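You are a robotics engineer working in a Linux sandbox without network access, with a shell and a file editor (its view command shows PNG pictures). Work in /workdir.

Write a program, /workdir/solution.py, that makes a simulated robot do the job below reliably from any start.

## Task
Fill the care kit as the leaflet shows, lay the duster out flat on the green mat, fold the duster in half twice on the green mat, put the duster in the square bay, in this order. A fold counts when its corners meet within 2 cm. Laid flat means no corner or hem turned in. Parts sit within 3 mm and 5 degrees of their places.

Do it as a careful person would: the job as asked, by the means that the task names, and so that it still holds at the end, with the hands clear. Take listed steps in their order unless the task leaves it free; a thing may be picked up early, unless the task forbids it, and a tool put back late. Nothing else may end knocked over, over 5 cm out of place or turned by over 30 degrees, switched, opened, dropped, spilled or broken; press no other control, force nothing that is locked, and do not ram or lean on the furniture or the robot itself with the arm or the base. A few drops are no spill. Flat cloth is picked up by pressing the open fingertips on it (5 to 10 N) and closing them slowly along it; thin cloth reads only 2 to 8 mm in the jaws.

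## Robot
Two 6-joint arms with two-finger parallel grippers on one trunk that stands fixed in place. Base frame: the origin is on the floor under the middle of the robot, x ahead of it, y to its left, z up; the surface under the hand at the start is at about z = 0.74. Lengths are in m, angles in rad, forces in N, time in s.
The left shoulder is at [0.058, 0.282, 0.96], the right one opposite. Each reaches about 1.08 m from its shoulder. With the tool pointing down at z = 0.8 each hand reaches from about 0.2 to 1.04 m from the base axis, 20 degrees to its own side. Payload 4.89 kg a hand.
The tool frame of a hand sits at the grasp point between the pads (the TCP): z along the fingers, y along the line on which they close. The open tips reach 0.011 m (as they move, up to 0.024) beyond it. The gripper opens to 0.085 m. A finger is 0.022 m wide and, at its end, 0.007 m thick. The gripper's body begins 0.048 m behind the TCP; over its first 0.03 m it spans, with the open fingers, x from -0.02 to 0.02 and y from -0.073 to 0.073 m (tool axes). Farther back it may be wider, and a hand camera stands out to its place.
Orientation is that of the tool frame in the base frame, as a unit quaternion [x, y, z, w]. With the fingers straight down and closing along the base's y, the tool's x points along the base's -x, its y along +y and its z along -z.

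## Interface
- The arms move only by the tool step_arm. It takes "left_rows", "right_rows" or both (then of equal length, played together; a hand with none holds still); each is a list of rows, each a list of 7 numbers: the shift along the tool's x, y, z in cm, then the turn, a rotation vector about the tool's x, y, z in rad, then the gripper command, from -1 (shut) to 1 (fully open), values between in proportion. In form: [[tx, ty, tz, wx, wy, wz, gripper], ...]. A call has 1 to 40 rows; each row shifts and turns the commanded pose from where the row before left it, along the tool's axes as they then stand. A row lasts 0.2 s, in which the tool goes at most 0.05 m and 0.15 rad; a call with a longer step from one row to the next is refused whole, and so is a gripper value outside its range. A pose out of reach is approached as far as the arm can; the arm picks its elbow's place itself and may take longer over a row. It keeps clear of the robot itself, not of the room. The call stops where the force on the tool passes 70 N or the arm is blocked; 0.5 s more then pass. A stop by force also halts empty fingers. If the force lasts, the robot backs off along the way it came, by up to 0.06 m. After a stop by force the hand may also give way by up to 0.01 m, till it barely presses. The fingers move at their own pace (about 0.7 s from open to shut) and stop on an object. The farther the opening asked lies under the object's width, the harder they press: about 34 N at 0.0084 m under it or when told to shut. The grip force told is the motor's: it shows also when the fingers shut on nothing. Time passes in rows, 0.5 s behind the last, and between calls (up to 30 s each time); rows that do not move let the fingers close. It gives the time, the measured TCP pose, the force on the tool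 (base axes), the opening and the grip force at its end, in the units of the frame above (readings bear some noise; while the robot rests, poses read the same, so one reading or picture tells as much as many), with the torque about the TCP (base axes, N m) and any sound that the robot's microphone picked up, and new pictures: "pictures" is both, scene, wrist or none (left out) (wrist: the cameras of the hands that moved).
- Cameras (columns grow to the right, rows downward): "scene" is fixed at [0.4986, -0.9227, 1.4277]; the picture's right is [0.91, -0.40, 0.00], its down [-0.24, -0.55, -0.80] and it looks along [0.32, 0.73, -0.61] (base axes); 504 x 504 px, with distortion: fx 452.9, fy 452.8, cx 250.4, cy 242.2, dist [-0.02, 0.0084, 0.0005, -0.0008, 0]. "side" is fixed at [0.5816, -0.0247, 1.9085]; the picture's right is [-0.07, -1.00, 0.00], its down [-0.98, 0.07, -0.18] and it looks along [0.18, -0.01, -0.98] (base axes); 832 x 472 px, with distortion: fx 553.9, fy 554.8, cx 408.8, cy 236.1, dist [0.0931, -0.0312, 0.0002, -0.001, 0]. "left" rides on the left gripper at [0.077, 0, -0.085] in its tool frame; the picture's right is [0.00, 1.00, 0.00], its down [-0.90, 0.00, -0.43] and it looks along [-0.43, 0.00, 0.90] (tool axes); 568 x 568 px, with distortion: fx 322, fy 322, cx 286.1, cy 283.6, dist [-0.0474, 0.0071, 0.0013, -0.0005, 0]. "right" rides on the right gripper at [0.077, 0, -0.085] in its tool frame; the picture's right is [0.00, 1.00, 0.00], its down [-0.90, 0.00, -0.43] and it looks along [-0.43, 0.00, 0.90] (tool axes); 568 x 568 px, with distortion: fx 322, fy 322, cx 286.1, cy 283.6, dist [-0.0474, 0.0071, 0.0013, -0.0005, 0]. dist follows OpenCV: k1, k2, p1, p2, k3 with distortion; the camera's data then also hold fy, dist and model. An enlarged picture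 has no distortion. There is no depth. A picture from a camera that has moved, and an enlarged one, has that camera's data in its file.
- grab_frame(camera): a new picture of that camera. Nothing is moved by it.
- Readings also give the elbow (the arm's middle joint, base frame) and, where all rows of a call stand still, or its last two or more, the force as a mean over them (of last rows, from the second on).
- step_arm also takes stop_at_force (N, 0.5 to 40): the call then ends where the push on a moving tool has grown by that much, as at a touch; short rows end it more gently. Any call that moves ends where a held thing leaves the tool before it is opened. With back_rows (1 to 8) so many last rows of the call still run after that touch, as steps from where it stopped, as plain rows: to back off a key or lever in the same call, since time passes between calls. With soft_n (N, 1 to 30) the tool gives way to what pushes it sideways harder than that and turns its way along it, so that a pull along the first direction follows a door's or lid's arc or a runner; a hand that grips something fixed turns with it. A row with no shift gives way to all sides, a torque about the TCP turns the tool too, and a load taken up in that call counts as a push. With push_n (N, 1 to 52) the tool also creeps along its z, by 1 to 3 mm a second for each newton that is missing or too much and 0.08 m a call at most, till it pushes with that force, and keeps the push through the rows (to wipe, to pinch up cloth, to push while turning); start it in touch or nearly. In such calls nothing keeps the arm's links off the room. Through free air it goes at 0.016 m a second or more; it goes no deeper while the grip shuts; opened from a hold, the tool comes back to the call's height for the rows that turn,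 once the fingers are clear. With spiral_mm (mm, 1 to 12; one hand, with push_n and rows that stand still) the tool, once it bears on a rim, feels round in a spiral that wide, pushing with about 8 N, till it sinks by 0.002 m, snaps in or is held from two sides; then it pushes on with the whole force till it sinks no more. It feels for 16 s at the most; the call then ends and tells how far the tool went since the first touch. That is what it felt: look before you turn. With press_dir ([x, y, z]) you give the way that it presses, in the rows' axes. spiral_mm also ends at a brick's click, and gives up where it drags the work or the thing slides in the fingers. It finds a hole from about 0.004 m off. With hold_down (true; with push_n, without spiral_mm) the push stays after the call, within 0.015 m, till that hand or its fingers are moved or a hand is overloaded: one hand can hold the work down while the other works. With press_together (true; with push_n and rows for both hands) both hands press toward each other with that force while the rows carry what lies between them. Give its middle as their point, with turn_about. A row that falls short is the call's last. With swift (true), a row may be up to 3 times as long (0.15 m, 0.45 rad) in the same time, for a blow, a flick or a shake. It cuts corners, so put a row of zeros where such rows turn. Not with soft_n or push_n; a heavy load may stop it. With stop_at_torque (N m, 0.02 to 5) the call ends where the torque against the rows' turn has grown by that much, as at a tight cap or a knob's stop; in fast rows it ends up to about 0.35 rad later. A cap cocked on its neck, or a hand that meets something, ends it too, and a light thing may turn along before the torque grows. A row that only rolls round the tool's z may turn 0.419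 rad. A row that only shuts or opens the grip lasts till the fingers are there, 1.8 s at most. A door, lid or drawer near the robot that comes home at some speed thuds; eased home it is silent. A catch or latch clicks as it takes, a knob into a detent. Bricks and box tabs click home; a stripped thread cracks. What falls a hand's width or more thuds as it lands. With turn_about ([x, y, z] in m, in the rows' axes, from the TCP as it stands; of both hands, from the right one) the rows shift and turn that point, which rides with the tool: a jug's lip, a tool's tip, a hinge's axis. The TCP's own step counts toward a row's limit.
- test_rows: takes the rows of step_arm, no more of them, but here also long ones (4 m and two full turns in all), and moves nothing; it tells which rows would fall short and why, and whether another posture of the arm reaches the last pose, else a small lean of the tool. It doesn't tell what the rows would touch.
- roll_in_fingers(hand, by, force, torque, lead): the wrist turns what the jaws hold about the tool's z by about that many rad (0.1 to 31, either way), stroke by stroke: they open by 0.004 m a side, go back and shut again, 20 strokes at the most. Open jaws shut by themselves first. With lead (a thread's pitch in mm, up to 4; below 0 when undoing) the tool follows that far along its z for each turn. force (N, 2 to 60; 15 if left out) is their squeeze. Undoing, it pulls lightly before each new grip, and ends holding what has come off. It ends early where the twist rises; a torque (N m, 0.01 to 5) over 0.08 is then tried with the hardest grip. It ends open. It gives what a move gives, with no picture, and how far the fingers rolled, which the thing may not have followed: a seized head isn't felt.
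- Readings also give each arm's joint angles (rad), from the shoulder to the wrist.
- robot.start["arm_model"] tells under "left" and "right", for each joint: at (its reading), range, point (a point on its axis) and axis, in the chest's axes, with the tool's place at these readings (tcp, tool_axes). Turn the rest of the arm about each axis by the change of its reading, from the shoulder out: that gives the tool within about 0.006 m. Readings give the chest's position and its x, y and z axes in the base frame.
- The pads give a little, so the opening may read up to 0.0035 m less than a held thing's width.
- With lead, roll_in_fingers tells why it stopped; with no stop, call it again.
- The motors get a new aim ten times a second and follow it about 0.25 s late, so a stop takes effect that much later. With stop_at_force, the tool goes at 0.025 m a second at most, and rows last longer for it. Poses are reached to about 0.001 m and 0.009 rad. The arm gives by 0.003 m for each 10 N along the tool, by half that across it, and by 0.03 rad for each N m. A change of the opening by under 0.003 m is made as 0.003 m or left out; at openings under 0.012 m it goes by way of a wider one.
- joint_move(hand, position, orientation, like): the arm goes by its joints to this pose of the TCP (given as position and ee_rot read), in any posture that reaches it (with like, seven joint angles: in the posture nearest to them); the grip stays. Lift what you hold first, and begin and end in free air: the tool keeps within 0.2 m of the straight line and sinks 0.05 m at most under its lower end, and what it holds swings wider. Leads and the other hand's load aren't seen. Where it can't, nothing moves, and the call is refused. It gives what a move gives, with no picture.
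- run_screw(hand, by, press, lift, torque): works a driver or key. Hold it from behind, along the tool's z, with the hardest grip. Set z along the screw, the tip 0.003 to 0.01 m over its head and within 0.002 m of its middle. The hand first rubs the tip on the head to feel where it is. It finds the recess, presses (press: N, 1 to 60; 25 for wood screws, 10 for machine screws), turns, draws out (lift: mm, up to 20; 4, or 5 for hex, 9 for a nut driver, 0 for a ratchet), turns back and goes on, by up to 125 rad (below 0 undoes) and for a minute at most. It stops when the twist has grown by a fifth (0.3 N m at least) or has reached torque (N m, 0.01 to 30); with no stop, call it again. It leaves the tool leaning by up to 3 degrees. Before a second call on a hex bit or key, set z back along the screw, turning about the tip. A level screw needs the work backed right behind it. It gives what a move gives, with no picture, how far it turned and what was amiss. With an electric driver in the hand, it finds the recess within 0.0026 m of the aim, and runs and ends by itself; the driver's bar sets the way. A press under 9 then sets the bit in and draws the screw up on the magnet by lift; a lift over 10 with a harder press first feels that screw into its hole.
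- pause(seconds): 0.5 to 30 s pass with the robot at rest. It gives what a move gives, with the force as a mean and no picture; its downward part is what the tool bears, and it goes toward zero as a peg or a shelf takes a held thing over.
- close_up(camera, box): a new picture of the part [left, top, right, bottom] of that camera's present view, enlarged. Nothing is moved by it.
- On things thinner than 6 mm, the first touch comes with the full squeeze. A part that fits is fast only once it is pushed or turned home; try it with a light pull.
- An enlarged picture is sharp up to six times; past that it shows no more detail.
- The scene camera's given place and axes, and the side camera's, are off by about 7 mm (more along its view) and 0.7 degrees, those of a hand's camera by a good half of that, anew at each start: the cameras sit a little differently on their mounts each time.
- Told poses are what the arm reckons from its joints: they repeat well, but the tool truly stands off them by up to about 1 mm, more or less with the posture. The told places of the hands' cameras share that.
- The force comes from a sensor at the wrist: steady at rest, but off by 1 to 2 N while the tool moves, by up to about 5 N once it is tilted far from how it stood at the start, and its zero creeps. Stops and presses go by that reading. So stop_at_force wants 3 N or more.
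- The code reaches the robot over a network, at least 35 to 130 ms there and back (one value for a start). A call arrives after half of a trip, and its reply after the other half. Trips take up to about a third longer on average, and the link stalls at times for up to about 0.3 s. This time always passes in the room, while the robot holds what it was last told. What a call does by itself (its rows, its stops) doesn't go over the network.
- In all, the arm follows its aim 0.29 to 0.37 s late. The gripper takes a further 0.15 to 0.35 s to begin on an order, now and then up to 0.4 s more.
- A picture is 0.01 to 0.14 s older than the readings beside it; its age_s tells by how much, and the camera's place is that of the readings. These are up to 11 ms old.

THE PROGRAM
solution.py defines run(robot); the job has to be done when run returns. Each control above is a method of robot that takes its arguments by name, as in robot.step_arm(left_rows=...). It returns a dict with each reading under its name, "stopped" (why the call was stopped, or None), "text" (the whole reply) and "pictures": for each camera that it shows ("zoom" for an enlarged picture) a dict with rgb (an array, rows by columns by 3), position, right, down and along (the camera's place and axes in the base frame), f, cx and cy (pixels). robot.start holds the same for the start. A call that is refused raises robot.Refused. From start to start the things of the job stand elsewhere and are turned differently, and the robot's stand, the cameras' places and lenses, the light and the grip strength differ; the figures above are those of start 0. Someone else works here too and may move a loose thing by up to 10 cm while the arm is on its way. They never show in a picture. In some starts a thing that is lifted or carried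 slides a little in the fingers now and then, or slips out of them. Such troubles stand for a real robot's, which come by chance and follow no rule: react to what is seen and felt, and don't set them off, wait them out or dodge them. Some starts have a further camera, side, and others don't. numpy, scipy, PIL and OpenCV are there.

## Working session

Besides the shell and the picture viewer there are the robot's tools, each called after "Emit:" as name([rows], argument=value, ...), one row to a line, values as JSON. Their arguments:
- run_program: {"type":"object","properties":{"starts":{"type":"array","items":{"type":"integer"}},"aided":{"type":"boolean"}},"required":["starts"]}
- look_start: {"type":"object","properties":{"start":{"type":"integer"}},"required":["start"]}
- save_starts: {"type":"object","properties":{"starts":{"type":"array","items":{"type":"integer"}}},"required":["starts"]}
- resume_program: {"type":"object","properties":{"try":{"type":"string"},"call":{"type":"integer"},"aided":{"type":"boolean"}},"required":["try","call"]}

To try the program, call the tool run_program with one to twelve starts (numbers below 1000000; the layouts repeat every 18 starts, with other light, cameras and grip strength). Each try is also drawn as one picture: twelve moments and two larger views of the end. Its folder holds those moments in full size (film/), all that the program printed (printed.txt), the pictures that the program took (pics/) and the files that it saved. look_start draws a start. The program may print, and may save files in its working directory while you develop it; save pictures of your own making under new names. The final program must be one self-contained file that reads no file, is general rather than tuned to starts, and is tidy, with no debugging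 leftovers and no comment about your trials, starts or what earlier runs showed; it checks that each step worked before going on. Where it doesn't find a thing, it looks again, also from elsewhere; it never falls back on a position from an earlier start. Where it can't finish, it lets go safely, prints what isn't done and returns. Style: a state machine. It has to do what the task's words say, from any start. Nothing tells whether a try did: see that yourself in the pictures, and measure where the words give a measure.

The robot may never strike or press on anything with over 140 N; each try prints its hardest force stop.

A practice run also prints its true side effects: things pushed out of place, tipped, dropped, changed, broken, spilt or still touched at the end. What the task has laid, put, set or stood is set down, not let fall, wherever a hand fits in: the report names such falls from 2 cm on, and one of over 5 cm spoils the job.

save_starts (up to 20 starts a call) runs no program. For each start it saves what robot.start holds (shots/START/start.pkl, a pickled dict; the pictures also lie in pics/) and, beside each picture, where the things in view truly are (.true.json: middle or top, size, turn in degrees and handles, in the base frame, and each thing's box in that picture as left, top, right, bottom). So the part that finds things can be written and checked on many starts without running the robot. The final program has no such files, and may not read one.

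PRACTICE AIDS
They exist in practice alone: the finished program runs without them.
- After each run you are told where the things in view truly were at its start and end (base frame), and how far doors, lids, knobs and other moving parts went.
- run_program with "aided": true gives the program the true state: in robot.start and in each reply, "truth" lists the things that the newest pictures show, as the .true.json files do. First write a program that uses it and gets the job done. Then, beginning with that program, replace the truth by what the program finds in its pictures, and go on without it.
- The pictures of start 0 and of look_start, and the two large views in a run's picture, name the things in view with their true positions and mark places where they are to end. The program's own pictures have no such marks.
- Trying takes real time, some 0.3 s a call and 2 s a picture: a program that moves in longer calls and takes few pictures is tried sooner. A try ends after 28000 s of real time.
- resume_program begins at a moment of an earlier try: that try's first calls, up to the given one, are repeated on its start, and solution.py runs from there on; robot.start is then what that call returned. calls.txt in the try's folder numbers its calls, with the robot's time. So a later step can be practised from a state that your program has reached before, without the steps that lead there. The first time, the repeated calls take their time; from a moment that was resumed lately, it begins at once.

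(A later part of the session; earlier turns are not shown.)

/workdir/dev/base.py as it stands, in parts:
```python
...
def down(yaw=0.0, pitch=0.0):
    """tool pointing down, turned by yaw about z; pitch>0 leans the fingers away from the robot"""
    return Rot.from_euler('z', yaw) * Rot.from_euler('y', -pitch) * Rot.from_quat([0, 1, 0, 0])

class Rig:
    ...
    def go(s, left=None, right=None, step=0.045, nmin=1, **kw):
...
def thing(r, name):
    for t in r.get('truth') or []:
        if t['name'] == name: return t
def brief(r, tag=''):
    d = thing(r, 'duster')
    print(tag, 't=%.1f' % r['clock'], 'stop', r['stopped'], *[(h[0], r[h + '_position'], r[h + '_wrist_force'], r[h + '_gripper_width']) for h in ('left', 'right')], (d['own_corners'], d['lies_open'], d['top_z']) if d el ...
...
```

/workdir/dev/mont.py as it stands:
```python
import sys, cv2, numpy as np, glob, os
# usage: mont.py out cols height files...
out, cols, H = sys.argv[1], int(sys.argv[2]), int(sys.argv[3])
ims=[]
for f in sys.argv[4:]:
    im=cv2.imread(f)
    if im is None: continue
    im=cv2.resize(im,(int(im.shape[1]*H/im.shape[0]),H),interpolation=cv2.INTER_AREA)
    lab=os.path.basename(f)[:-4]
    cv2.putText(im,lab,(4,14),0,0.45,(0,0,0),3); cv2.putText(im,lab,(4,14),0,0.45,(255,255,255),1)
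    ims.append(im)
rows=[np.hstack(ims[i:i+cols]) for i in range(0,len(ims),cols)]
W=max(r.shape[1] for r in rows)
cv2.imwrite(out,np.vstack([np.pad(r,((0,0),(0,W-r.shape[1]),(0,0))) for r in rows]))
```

```bash
cd /workdir; cd runs/003_start0; head -c 1200 printed.txt; ls pics/*.png; python3 ../../dev/mont.py ../../dev/m.png 4 420 $(ls pics/*.png | tail -n +5)
```

```text
over t=3.1 stop None ('l', [0.9353, 0.3042, 0.8602], [0.1, -0.5, 0.9], 0.0512) ('r', [0.6328, -0.1744, 1.0298], [0.2, -0.4, 0.2], 0.0852) ([[0.94, 0.323, 0.745], [0.909, 0.206, 0.741], [1.024, 0.117, 0.741], [0.875, 0.274, 0.76]], 0.2, 0.82) real 4
over t=4.4 stop None ('l', [0.9352, 0.3047, 0.7905], [-0.3, -0.7, 1.4], 0.0512) ('r', [0.6329, -0.1742, 1.0297], [0.2, 0.0, 0.2], 0.0852) ([[0.94, 0.323, 0.745], [0.909, 0.206, 0.741], [1.024, 0.117, 0.741], [0.875, 0.274, 0.76]], 0.2, 0.82) real 8
touch t=6.6 stop stopped in row 8 (left hand): the force on the tool changed by as much as was asked; the commanded pose now lies on the row's line, as far along as the tool got ('l', [0.9356, 0.3046, 0.7626], [-0.6, -0.9, 2.7], 0.0512) ('r', [0.6328, -0.1743, 1.0297], [0.3, 0.2, 0.0], 0.0852) ([[0.938, 0.321, 0.741], [0.91, 0.207, 0.741], [1.024, 0.117, 0.741], [0.877, 0.275, 0.76]], 0.19, 0.82) real 16
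pinch t=11.3 stop None ('l', [0.9359, 0.3047, 0.766], [0.7, -1.0, 5.4], 0.0016) ('r', [0.6327, -0.1743, 1.0298], [0.1, -0.1, 0.0], 0.0852) ([[0.936, 0.322, 0.747], [0.91, 0.207, 0.741], [1.024, 0.117, 0.741], [0.867, 0.271, 0.744]], 0.19, 0.814) real 41
clock: 11.3
left_position: [0.9359, 0.30pics/000_left.png
pics/000_right.png
pics/000_scene.png
pics/000_side.png
pics/002_left.png
pics/005_left.png
pics/006_left.png
pics/006_scene.png
pics/007_left.png
pics/007_right.png
pics/007_scene.png
pics/008_left.png
pics/008_right.png
pics/009_left.png
pics/009_right.png
```

View /workdir/dev/m.png

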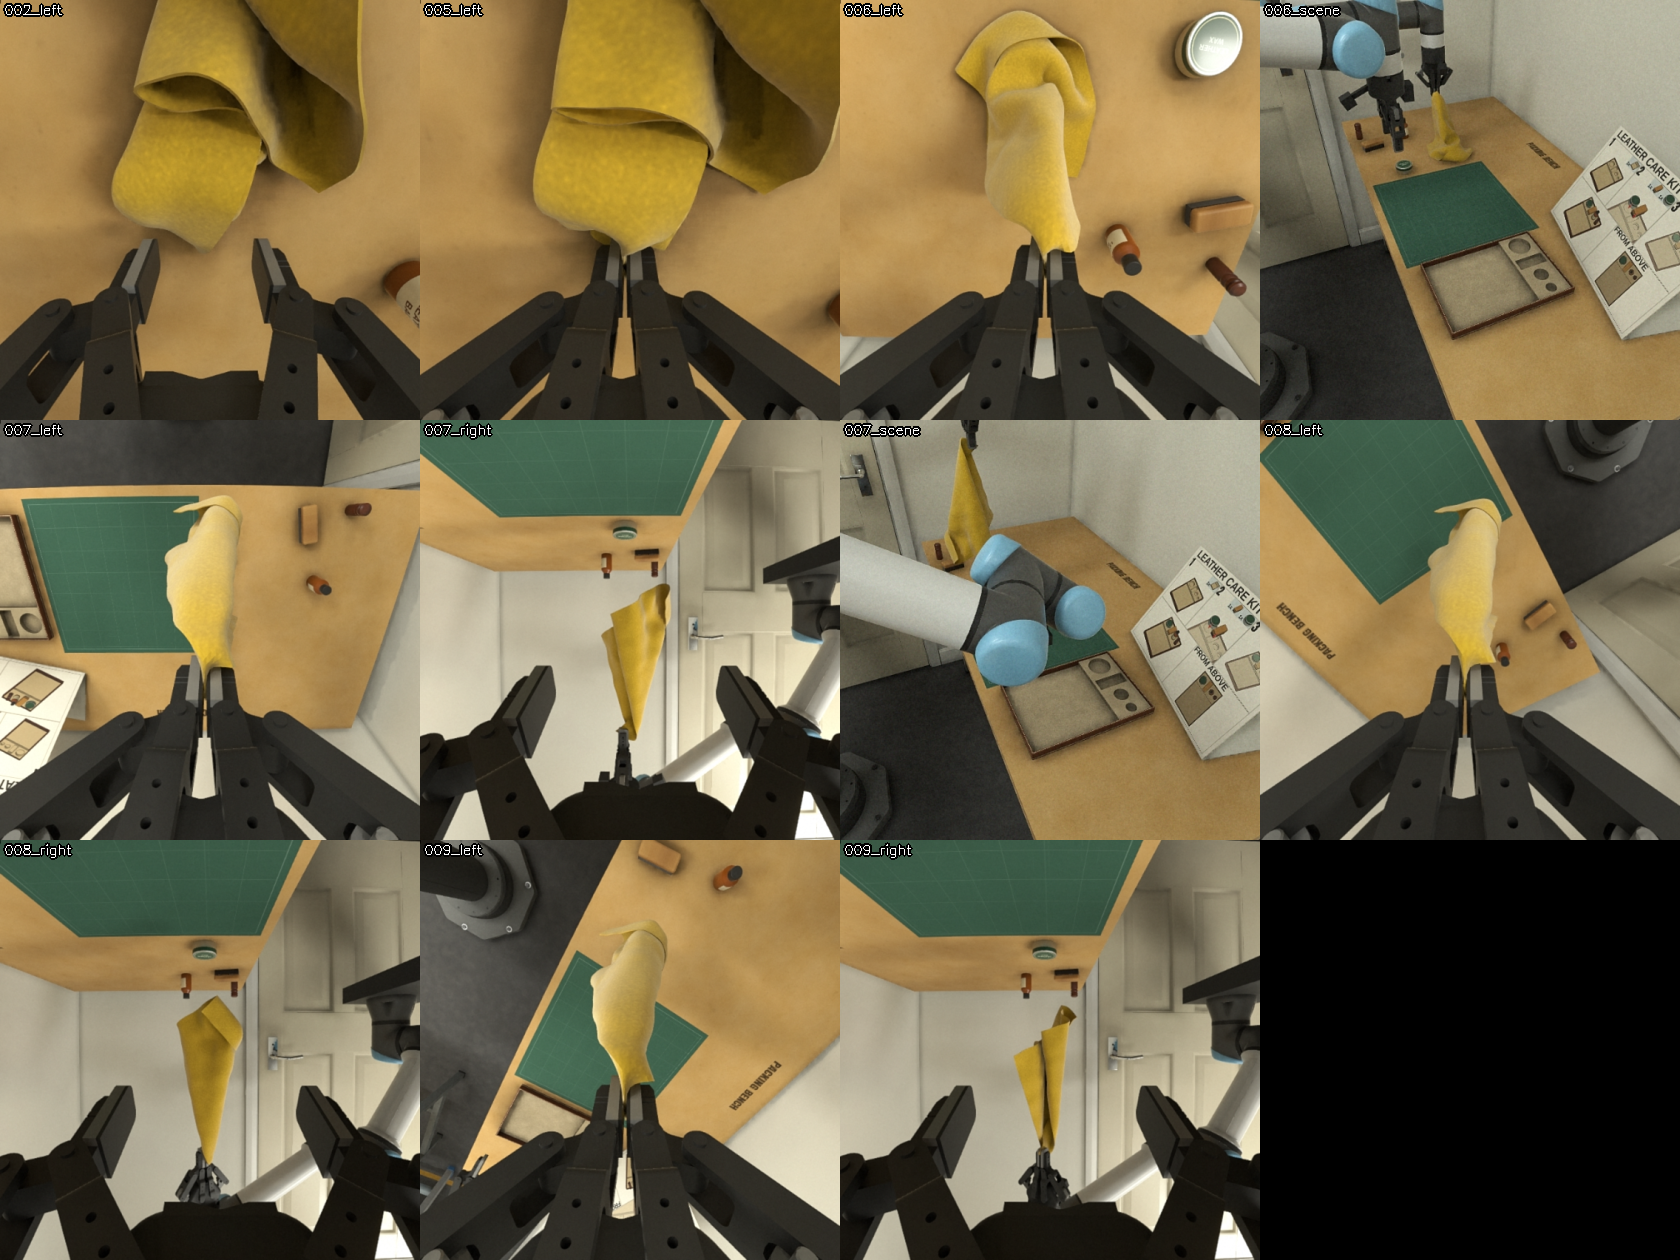

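```bash
cd /workdir && cat runs/003_start0/calls.txt; cat > solution.py <<'EOF'
import sys; sys.path.insert(0,'/workdir/dev')
from base import *
def run(robot):
    g = Rig(robot); g.g['left']=-1
    brief(robot.start,'start')
    r = robot.close_up(camera='right', box=[170,180,400,440])
    r = g.go(left=(None,down(0.5)),right=(None,)); brief(r,'turn')
    r = robot.close_up(camera='right', box=[170,180,400,440])
    rows=[]
    for i in range(3):
        rows+=[[0,0,8,0,0,0,-1],[0,0,0,0,0,0,-1],[0,0,-8,0,0,0,-1],[0,0,0,0,0,0,-1]]
    r = robot.step_arm(left_rows=rows, swift=True); brief(r,'shake')
    r = robot.close_up(camera='right', box=[170,180,400,440]); brief(r,'shake') if 'clock' in r else print(r.get('truth'))
    rows=[]
    for i in range(3):
        rows+=[[0,10,0,0,0,0,-1],[0,-10,0,0,0,0,-1]]
    r = robot.step_arm(left_rows=rows, swift=True); brief(r,'shake')
    r = robot.pause(seconds=1); brief(r,'pause')
    r = robot.close_up(camera='right', box=[170,180,400,440]); brief(r,'shake') if 'clock' in r else print(r.get('truth'))
EOF
```

```text
1 3.1 s step_arm
2 4.4 s step_arm
3 6.6 s step_arm
4 11.3 s step_arm
5 13.4 s step_arm
6 17.0 s step_arm
7 19.3 s step_arm
8 23.0 s step_arm
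```

Emit:
resume_program(try="003_start0", call=8, aided=true)

```text
start 0: the program ran to its end; ended at 33 s after 8 calls; force stops 0; side effects: care cloth is still touched; picture: runs/004_start0/film.png
truly, at the start (base frame, m): wax tin middle [0.717, 0.124, 0.753], turned -7.0 degrees; horsehair brush middle [0.655, 0.313, 0.756], turned 100.0 degrees; balm bottle middle [0.783, 0.352, 0.779], turned 119.0 degrees; edge slicker middle [0.623, 0.407, 0.771], turned -7.0 degrees; duster middle [0.932, 0.204, 0.762], its own corners [[0.94, 0.323, 0.745], [0.909, 0.206, 0.741], [1.024, 0.117, 0.741], [0.875, 0.274, 0.76]], 20% lying open; green mat top [0.79, -0.11, 0.74], turned -90.0 degrees; square bay top [0.738, -0.42, 0.745], turned -90.0 degrees; care kit tray middle [0.78, -0.42, 0.751], turned -90.0 degrees
truly, at the end (base frame, m): wax tin middle [0.717, 0.124, 0.753], turned -7.0 degrees; horsehair brush middle [0.655, 0.313, 0.756], turned 100.0 degrees; balm bottle middle [0.783, 0.352, 0.779], turned 119.0 degrees; edge slicker middle [0.623, 0.407, 0.771], turned -7.0 degrees; duster middle [0.685, 0.091, 1.027], its own corners [[0.736, 0.107, 1.199], [0.674, 0.101, 0.943], [0.62, 0.041, 0.865], [0.681, 0.173, 0.986]], 11% lying open; green mat top [0.79, -0.11, 0.74], turned -90.0 degrees; square bay top [0.738, -0.42, 0.745], turned -90.0 degrees; care kit tray middle [0.78, -0.42, 0.751], turned -90.0 degrees
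: 0, 'foot_top_z': [0.74, 0.818]}, {'name': 'edge slicker', 'centre': [0.623, 0.407, 0.771], 'size': [0.024, 0.024, 0.062], 'yaw': -7.0, 'tilt': 0, 'foot_top_z': [0.74, 0.802]}, {'name': 'duster', 'centre': [0.693, 0.08, 1.028], 'corners': [[0.724, 0.158, 0.982], [0.622, 0.084, 0.947], [0.678, 0.017, 0.897], [0.747, 0.043, 0.924]], 'top_z': 1.22, 'own_corners': [[0.736, 0.106, 1.199], [0.684, 0.084, 0.941], [0.678, 0.017, 0.897], [0.724, 0.158, 0.982]], 'lies_open': 0.11}, {'name': 'green mat', 'top': [0.79, -0.11, 0.74], 'size': [0.38, 0.38], 'yaw': -90.0}, {'name': 'square bay', 'top': [0.738, -0.42, 0.745], 'size': [0.2, 0.205], 'yaw': -90.0}, {'name': 'care kit tray', 'centre': [0.78, -0.42, 0.751], 'size': [0.21, 0.3, 0.022], 'yaw': -90.0, 'tilt': 0, 'foot_top_z': [0.74, 0.762]}]
shake t=31.5 stop None ('l', [0.7204, 0.0987, 1.2169], [0.1, -0.5, 0.5], 0.0016) ('r', [0.6999, -0.2998, 1.0003], [0.0, 0.2, -1.2], 0.0852) ([[0.736, 0.107, 1.199], [0.701, 0.068, 0.94], [0.644, 0.022, 0.864], [0.763, 0.121, 0.982]], 0.12, 1.22) real 139
pause t=33.1 stop None ('l', [0.7206, 0.098, 1.2167], [-0.2, -0.3, 0.8], 0.0016) ('r', [0.6998, -0.2998, 1.0004], [-0.2, 0.2, -1.4], 0.0852) ([[0.736, 0.107, 1.199], [0.675, 0.091, 0.942], [0.624, 0.032, 0.866], [0.692, 0.171, 0.985]], 0.12, 1.219) real 146
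[{'name': 'wax tin', 'centre': [0.717, 0.124, 0.753], 'size': [0.055, 0.055, 0.026], 'yaw': -7.0, 'tilt': 0, 'foot_top_z': [0.74, 0.766]}, {'name': 'horsehair brush', 'centre': [0.655, 0.313, 0.756], 'size': [0.032, 0.076, 0.032], 'yaw': 100.0, 'tilt': 0, 'foot_top_z': [0.74, 0.772]}, {'name': 'balm bottle', 'centre': [0.783, 0.352, 0.779], 'size': [0.034, 0.034, 0.078], 'yaw': 119.0, 'tilt': 0, 'foot_top_z': [0.74, 0.818]}, {'name': 'edge slicker', 'centre': [0.623, 0.407, 0.771], 'size': [0.024, 0.024, 0.062], 'yaw': -7.0, 'tilt': 0, 'foot_top_z': [0.74, 0.802]}, {'name': 'duster', 'centre': [0.686, 0.089, 1.027], 'corners': [[0.684, 0.173, 0.986], [0.611, 0.107, 0.946], [0.621, 0.038, 0.866], [0.739, 0.066, 0.92]], 'top_z': 1.219, 'own_corners': [[0.736, 0.107, 1.199], [0.674, 0.098, 0.942], [0.621, 0.038, 0.866], [0.684, 0.173, 0.986]], 'lies_open': 0.11}, {'name': 'green mat', 'top': [0.79, -0.11, 0.74], 'size': [0.38, 0.38], 'yaw': -90.0}, {'name': 'square bay', 'top': [0.738, -0.42, 0.745], 'size': [0.2, 0.205], 'yaw': -90.0}, {'name': 'care kit tray', 'centre': [0.78, -0.42, 0.751], 'size': [0.21, 0.3, 0.022], 'yaw': -90.0, 'tilt': 0, 'foot_top_z': [0.74, 0.762]}]
```

```bash
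cd /workdir; cd runs/004_start0; cut -c1-330 printed.txt; cat calls.txt; ls pics/*.png; python3 ../../dev/mont.py ../../dev/m.png 4 420 $(ls pics/*zoom.png)
```

```text
start t=23.0 stop None ('l', [0.7209, 0.0975, 1.2166], [-0.2, -1.1, 0.3], 0.0016) ('r', [0.6998, -0.3, 1.0001], [-0.2, 0.4, -1.7], 0.0852) ([[0.73, 0.084, 1.198], [0.713, 0.137, 0.941], [0.642, 0.142, 0.902], [0.777, 0.055, 0.989]], 0.12, 1.219) real 99
turn t=26.0 stop None ('l', [0.7212, 0.0974, 1.2165], [-0.2, -0.2, 0.3], 0.0016) ('r', [0.6998, -0.3, 1.0], [-0.3, 0.1, -1.9], 0.0852) ([[0.736, 0.106, 1.198], [0.688, 0.085, 0.941], [0.689, 0.009, 0.903], [0.749, 0.163, 0.987]], 0.12, 1.219) real 111
shake t=29.2 stop None ('l', [0.7209, 0.0974, 1.2171], [-0.5, -0.5, 0.7], 0.0016) ('r', [0.6997, -0.2999, 1.0], [0.0, 0.3, -1.7], 0.0852) ([[0.736, 0.106, 1.199], [0.684, 0.087, 0.941], [0.678, 0.018, 0.896], [0.726, 0.16, 0.983]], 0.12, 1.22) real 126
[{'name': 'wax tin', 'centre': [0.717, 0.124, 0.753], 'size': [0.055, 0.055, 0.026], 'yaw': -7.0, 'tilt': 0, 'foot_top_z': [0.74, 0.766]}, {'name': 'horsehair brush', 'centre': [0.655, 0.313, 0.756], 'size': [0.032, 0.076, 0.032], 'yaw': 100.0, 'tilt': 0, 'foot_top_z': [0.74, 0.772]}, {'name': 'balm bottle', 'centre': [0.783, 0.
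shake t=31.5 stop None ('l', [0.7204, 0.0987, 1.2169], [0.1, -0.5, 0.5], 0.0016) ('r', [0.6999, -0.2998, 1.0003], [0.0, 0.2, -1.2], 0.0852) ([[0.736, 0.107, 1.199], [0.701, 0.068, 0.94], [0.644, 0.022, 0.864], [0.763, 0.121, 0.982]], 0.12, 1.22) real 139
pause t=33.1 stop None ('l', [0.7206, 0.098, 1.2167], [-0.2, -0.3, 0.8], 0.0016) ('r', [0.6998, -0.2998, 1.0004], [-0.2, 0.2, -1.4], 0.0852) ([[0.736, 0.107, 1.199], [0.675, 0.091, 0.942], [0.624, 0.032, 0.866], [0.692, 0.171, 0.985]], 0.12, 1.219) real 146
[{'name': 'wax tin', 'centre': [0.717, 0.124, 0.753], 'size': [0.055, 0.055, 0.026], 'yaw': -7.0, 'tilt': 0, 'foot_top_z': [0.74, 0.766]}, {'name': 'horsehair brush', 'centre': [0.655, 0.313, 0.756], 'size': [0.032, 0.076, 0.032], 'yaw': 100.0, 'tilt': 0, 'foot_top_z': [0.74, 0.772]}, {'name': 'balm bottle', 'centre': [0.783, 0.
1 3.1 s step_arm
2 4.4 s step_arm
3 6.6 s step_arm
4 11.3 s step_arm
5 13.4 s step_arm
6 17.0 s step_arm
7 19.3 s step_arm
8 23.0 s step_arm
9 23.1 s close_up
10 26.0 s step_arm
11 26.0 s close_up
12 29.2 s step_arm
13 29.2 s close_up
14 31.5 s step_arm
15 33.1 s pause
16 33.1 s close_up
pics/012_left.png
pics/012_right.png
pics/013_zoom.png
pics/016_zoom.png
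pics/018_zoom.png
pics/022_zoom.png
```

View /workdir/dev/m.png

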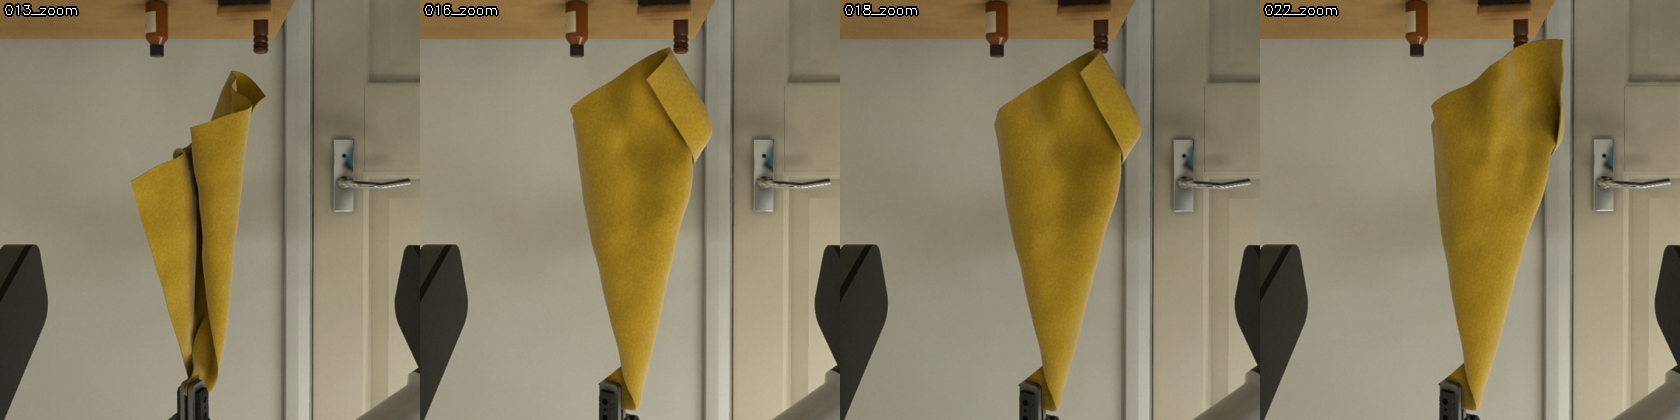

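```bash
cd /workdir && cat > solution.py <<'EOF'
import sys; sys.path.insert(0,'/workdir/dev')
from base import *
def pinch(robot,g,h,xy,R,op=0.0,push=6):
    r = g.go(**{h:([xy[0],xy[1],0.86],R,op)})
    r = g.go(**{h:([xy[0],xy[1],0.772],R,op)}, step=0.03)
    r = g.go(**{h:([xy[0],xy[1],0.745],)}, step=0.005, stop_at_force=4); brief(r,'touch')
    rows=[[0,0,0,0,0,0,float(a)] for a in np.linspace(op,-1,6)]+[[0,0,0,0,0,0,-1]]*1
    r = robot.step_arm(**{h+'_rows':rows}, push_n=push); brief(r,'pinch')
    g.p[h]=np.array(r[h+'_position']); g.g[h]=-1
def run(robot):
    print(time.time())
    g = Rig(robot)
    d=thing(robot.start,'duster'); c=thing(robot.start,'green mat')['top'][1]
    k=np.array(d['own_corners'][0]); m=np.array(d['centre'])
    u=(m-k)[:2]; u/=np.linalg.norm(u)
    pinch(robot,g,'left',k[:2]+0.018*u,down(np.pi/2))
    p=g.p['left']
    r = g.go(left=([p[0]-0.05,p[1]-0.08,0.98],), right=([0.6,c-0.45,1.05],)); brief(r,'lift')
    Rt=Rot.from_euler('x',-0.8)*down(np.pi/2)
    r = g.go(left=([0.78,c+0.0,1.20],Rt)); brief(r,'lift')
    rows=[]
    for i in range(3):
        rows+=[[0,10,0,0,0,0,-1],[0,-10,0,0,0,0,-1]]
    r = robot.step_arm(left_rows=rows, swift=True); brief(r,'shake')
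    r = g.go(left=([0.78,c-0.15,1.15],Rt)); brief(r,'lift')
    r = g.go(left=([0.78,c-0.13,1.08],Rt)); brief(r,'lift')
    r = g.go(left=([0.78,c+0.22,0.79],Rt)); brief(r,'lay')
    r = g.go(right=([0.74,c-0.08,0.98],down(0,-0.0)),pictures='wrist'); brief(r,'look')
    print(time.time())
EOF
```

```text
(no output)
```

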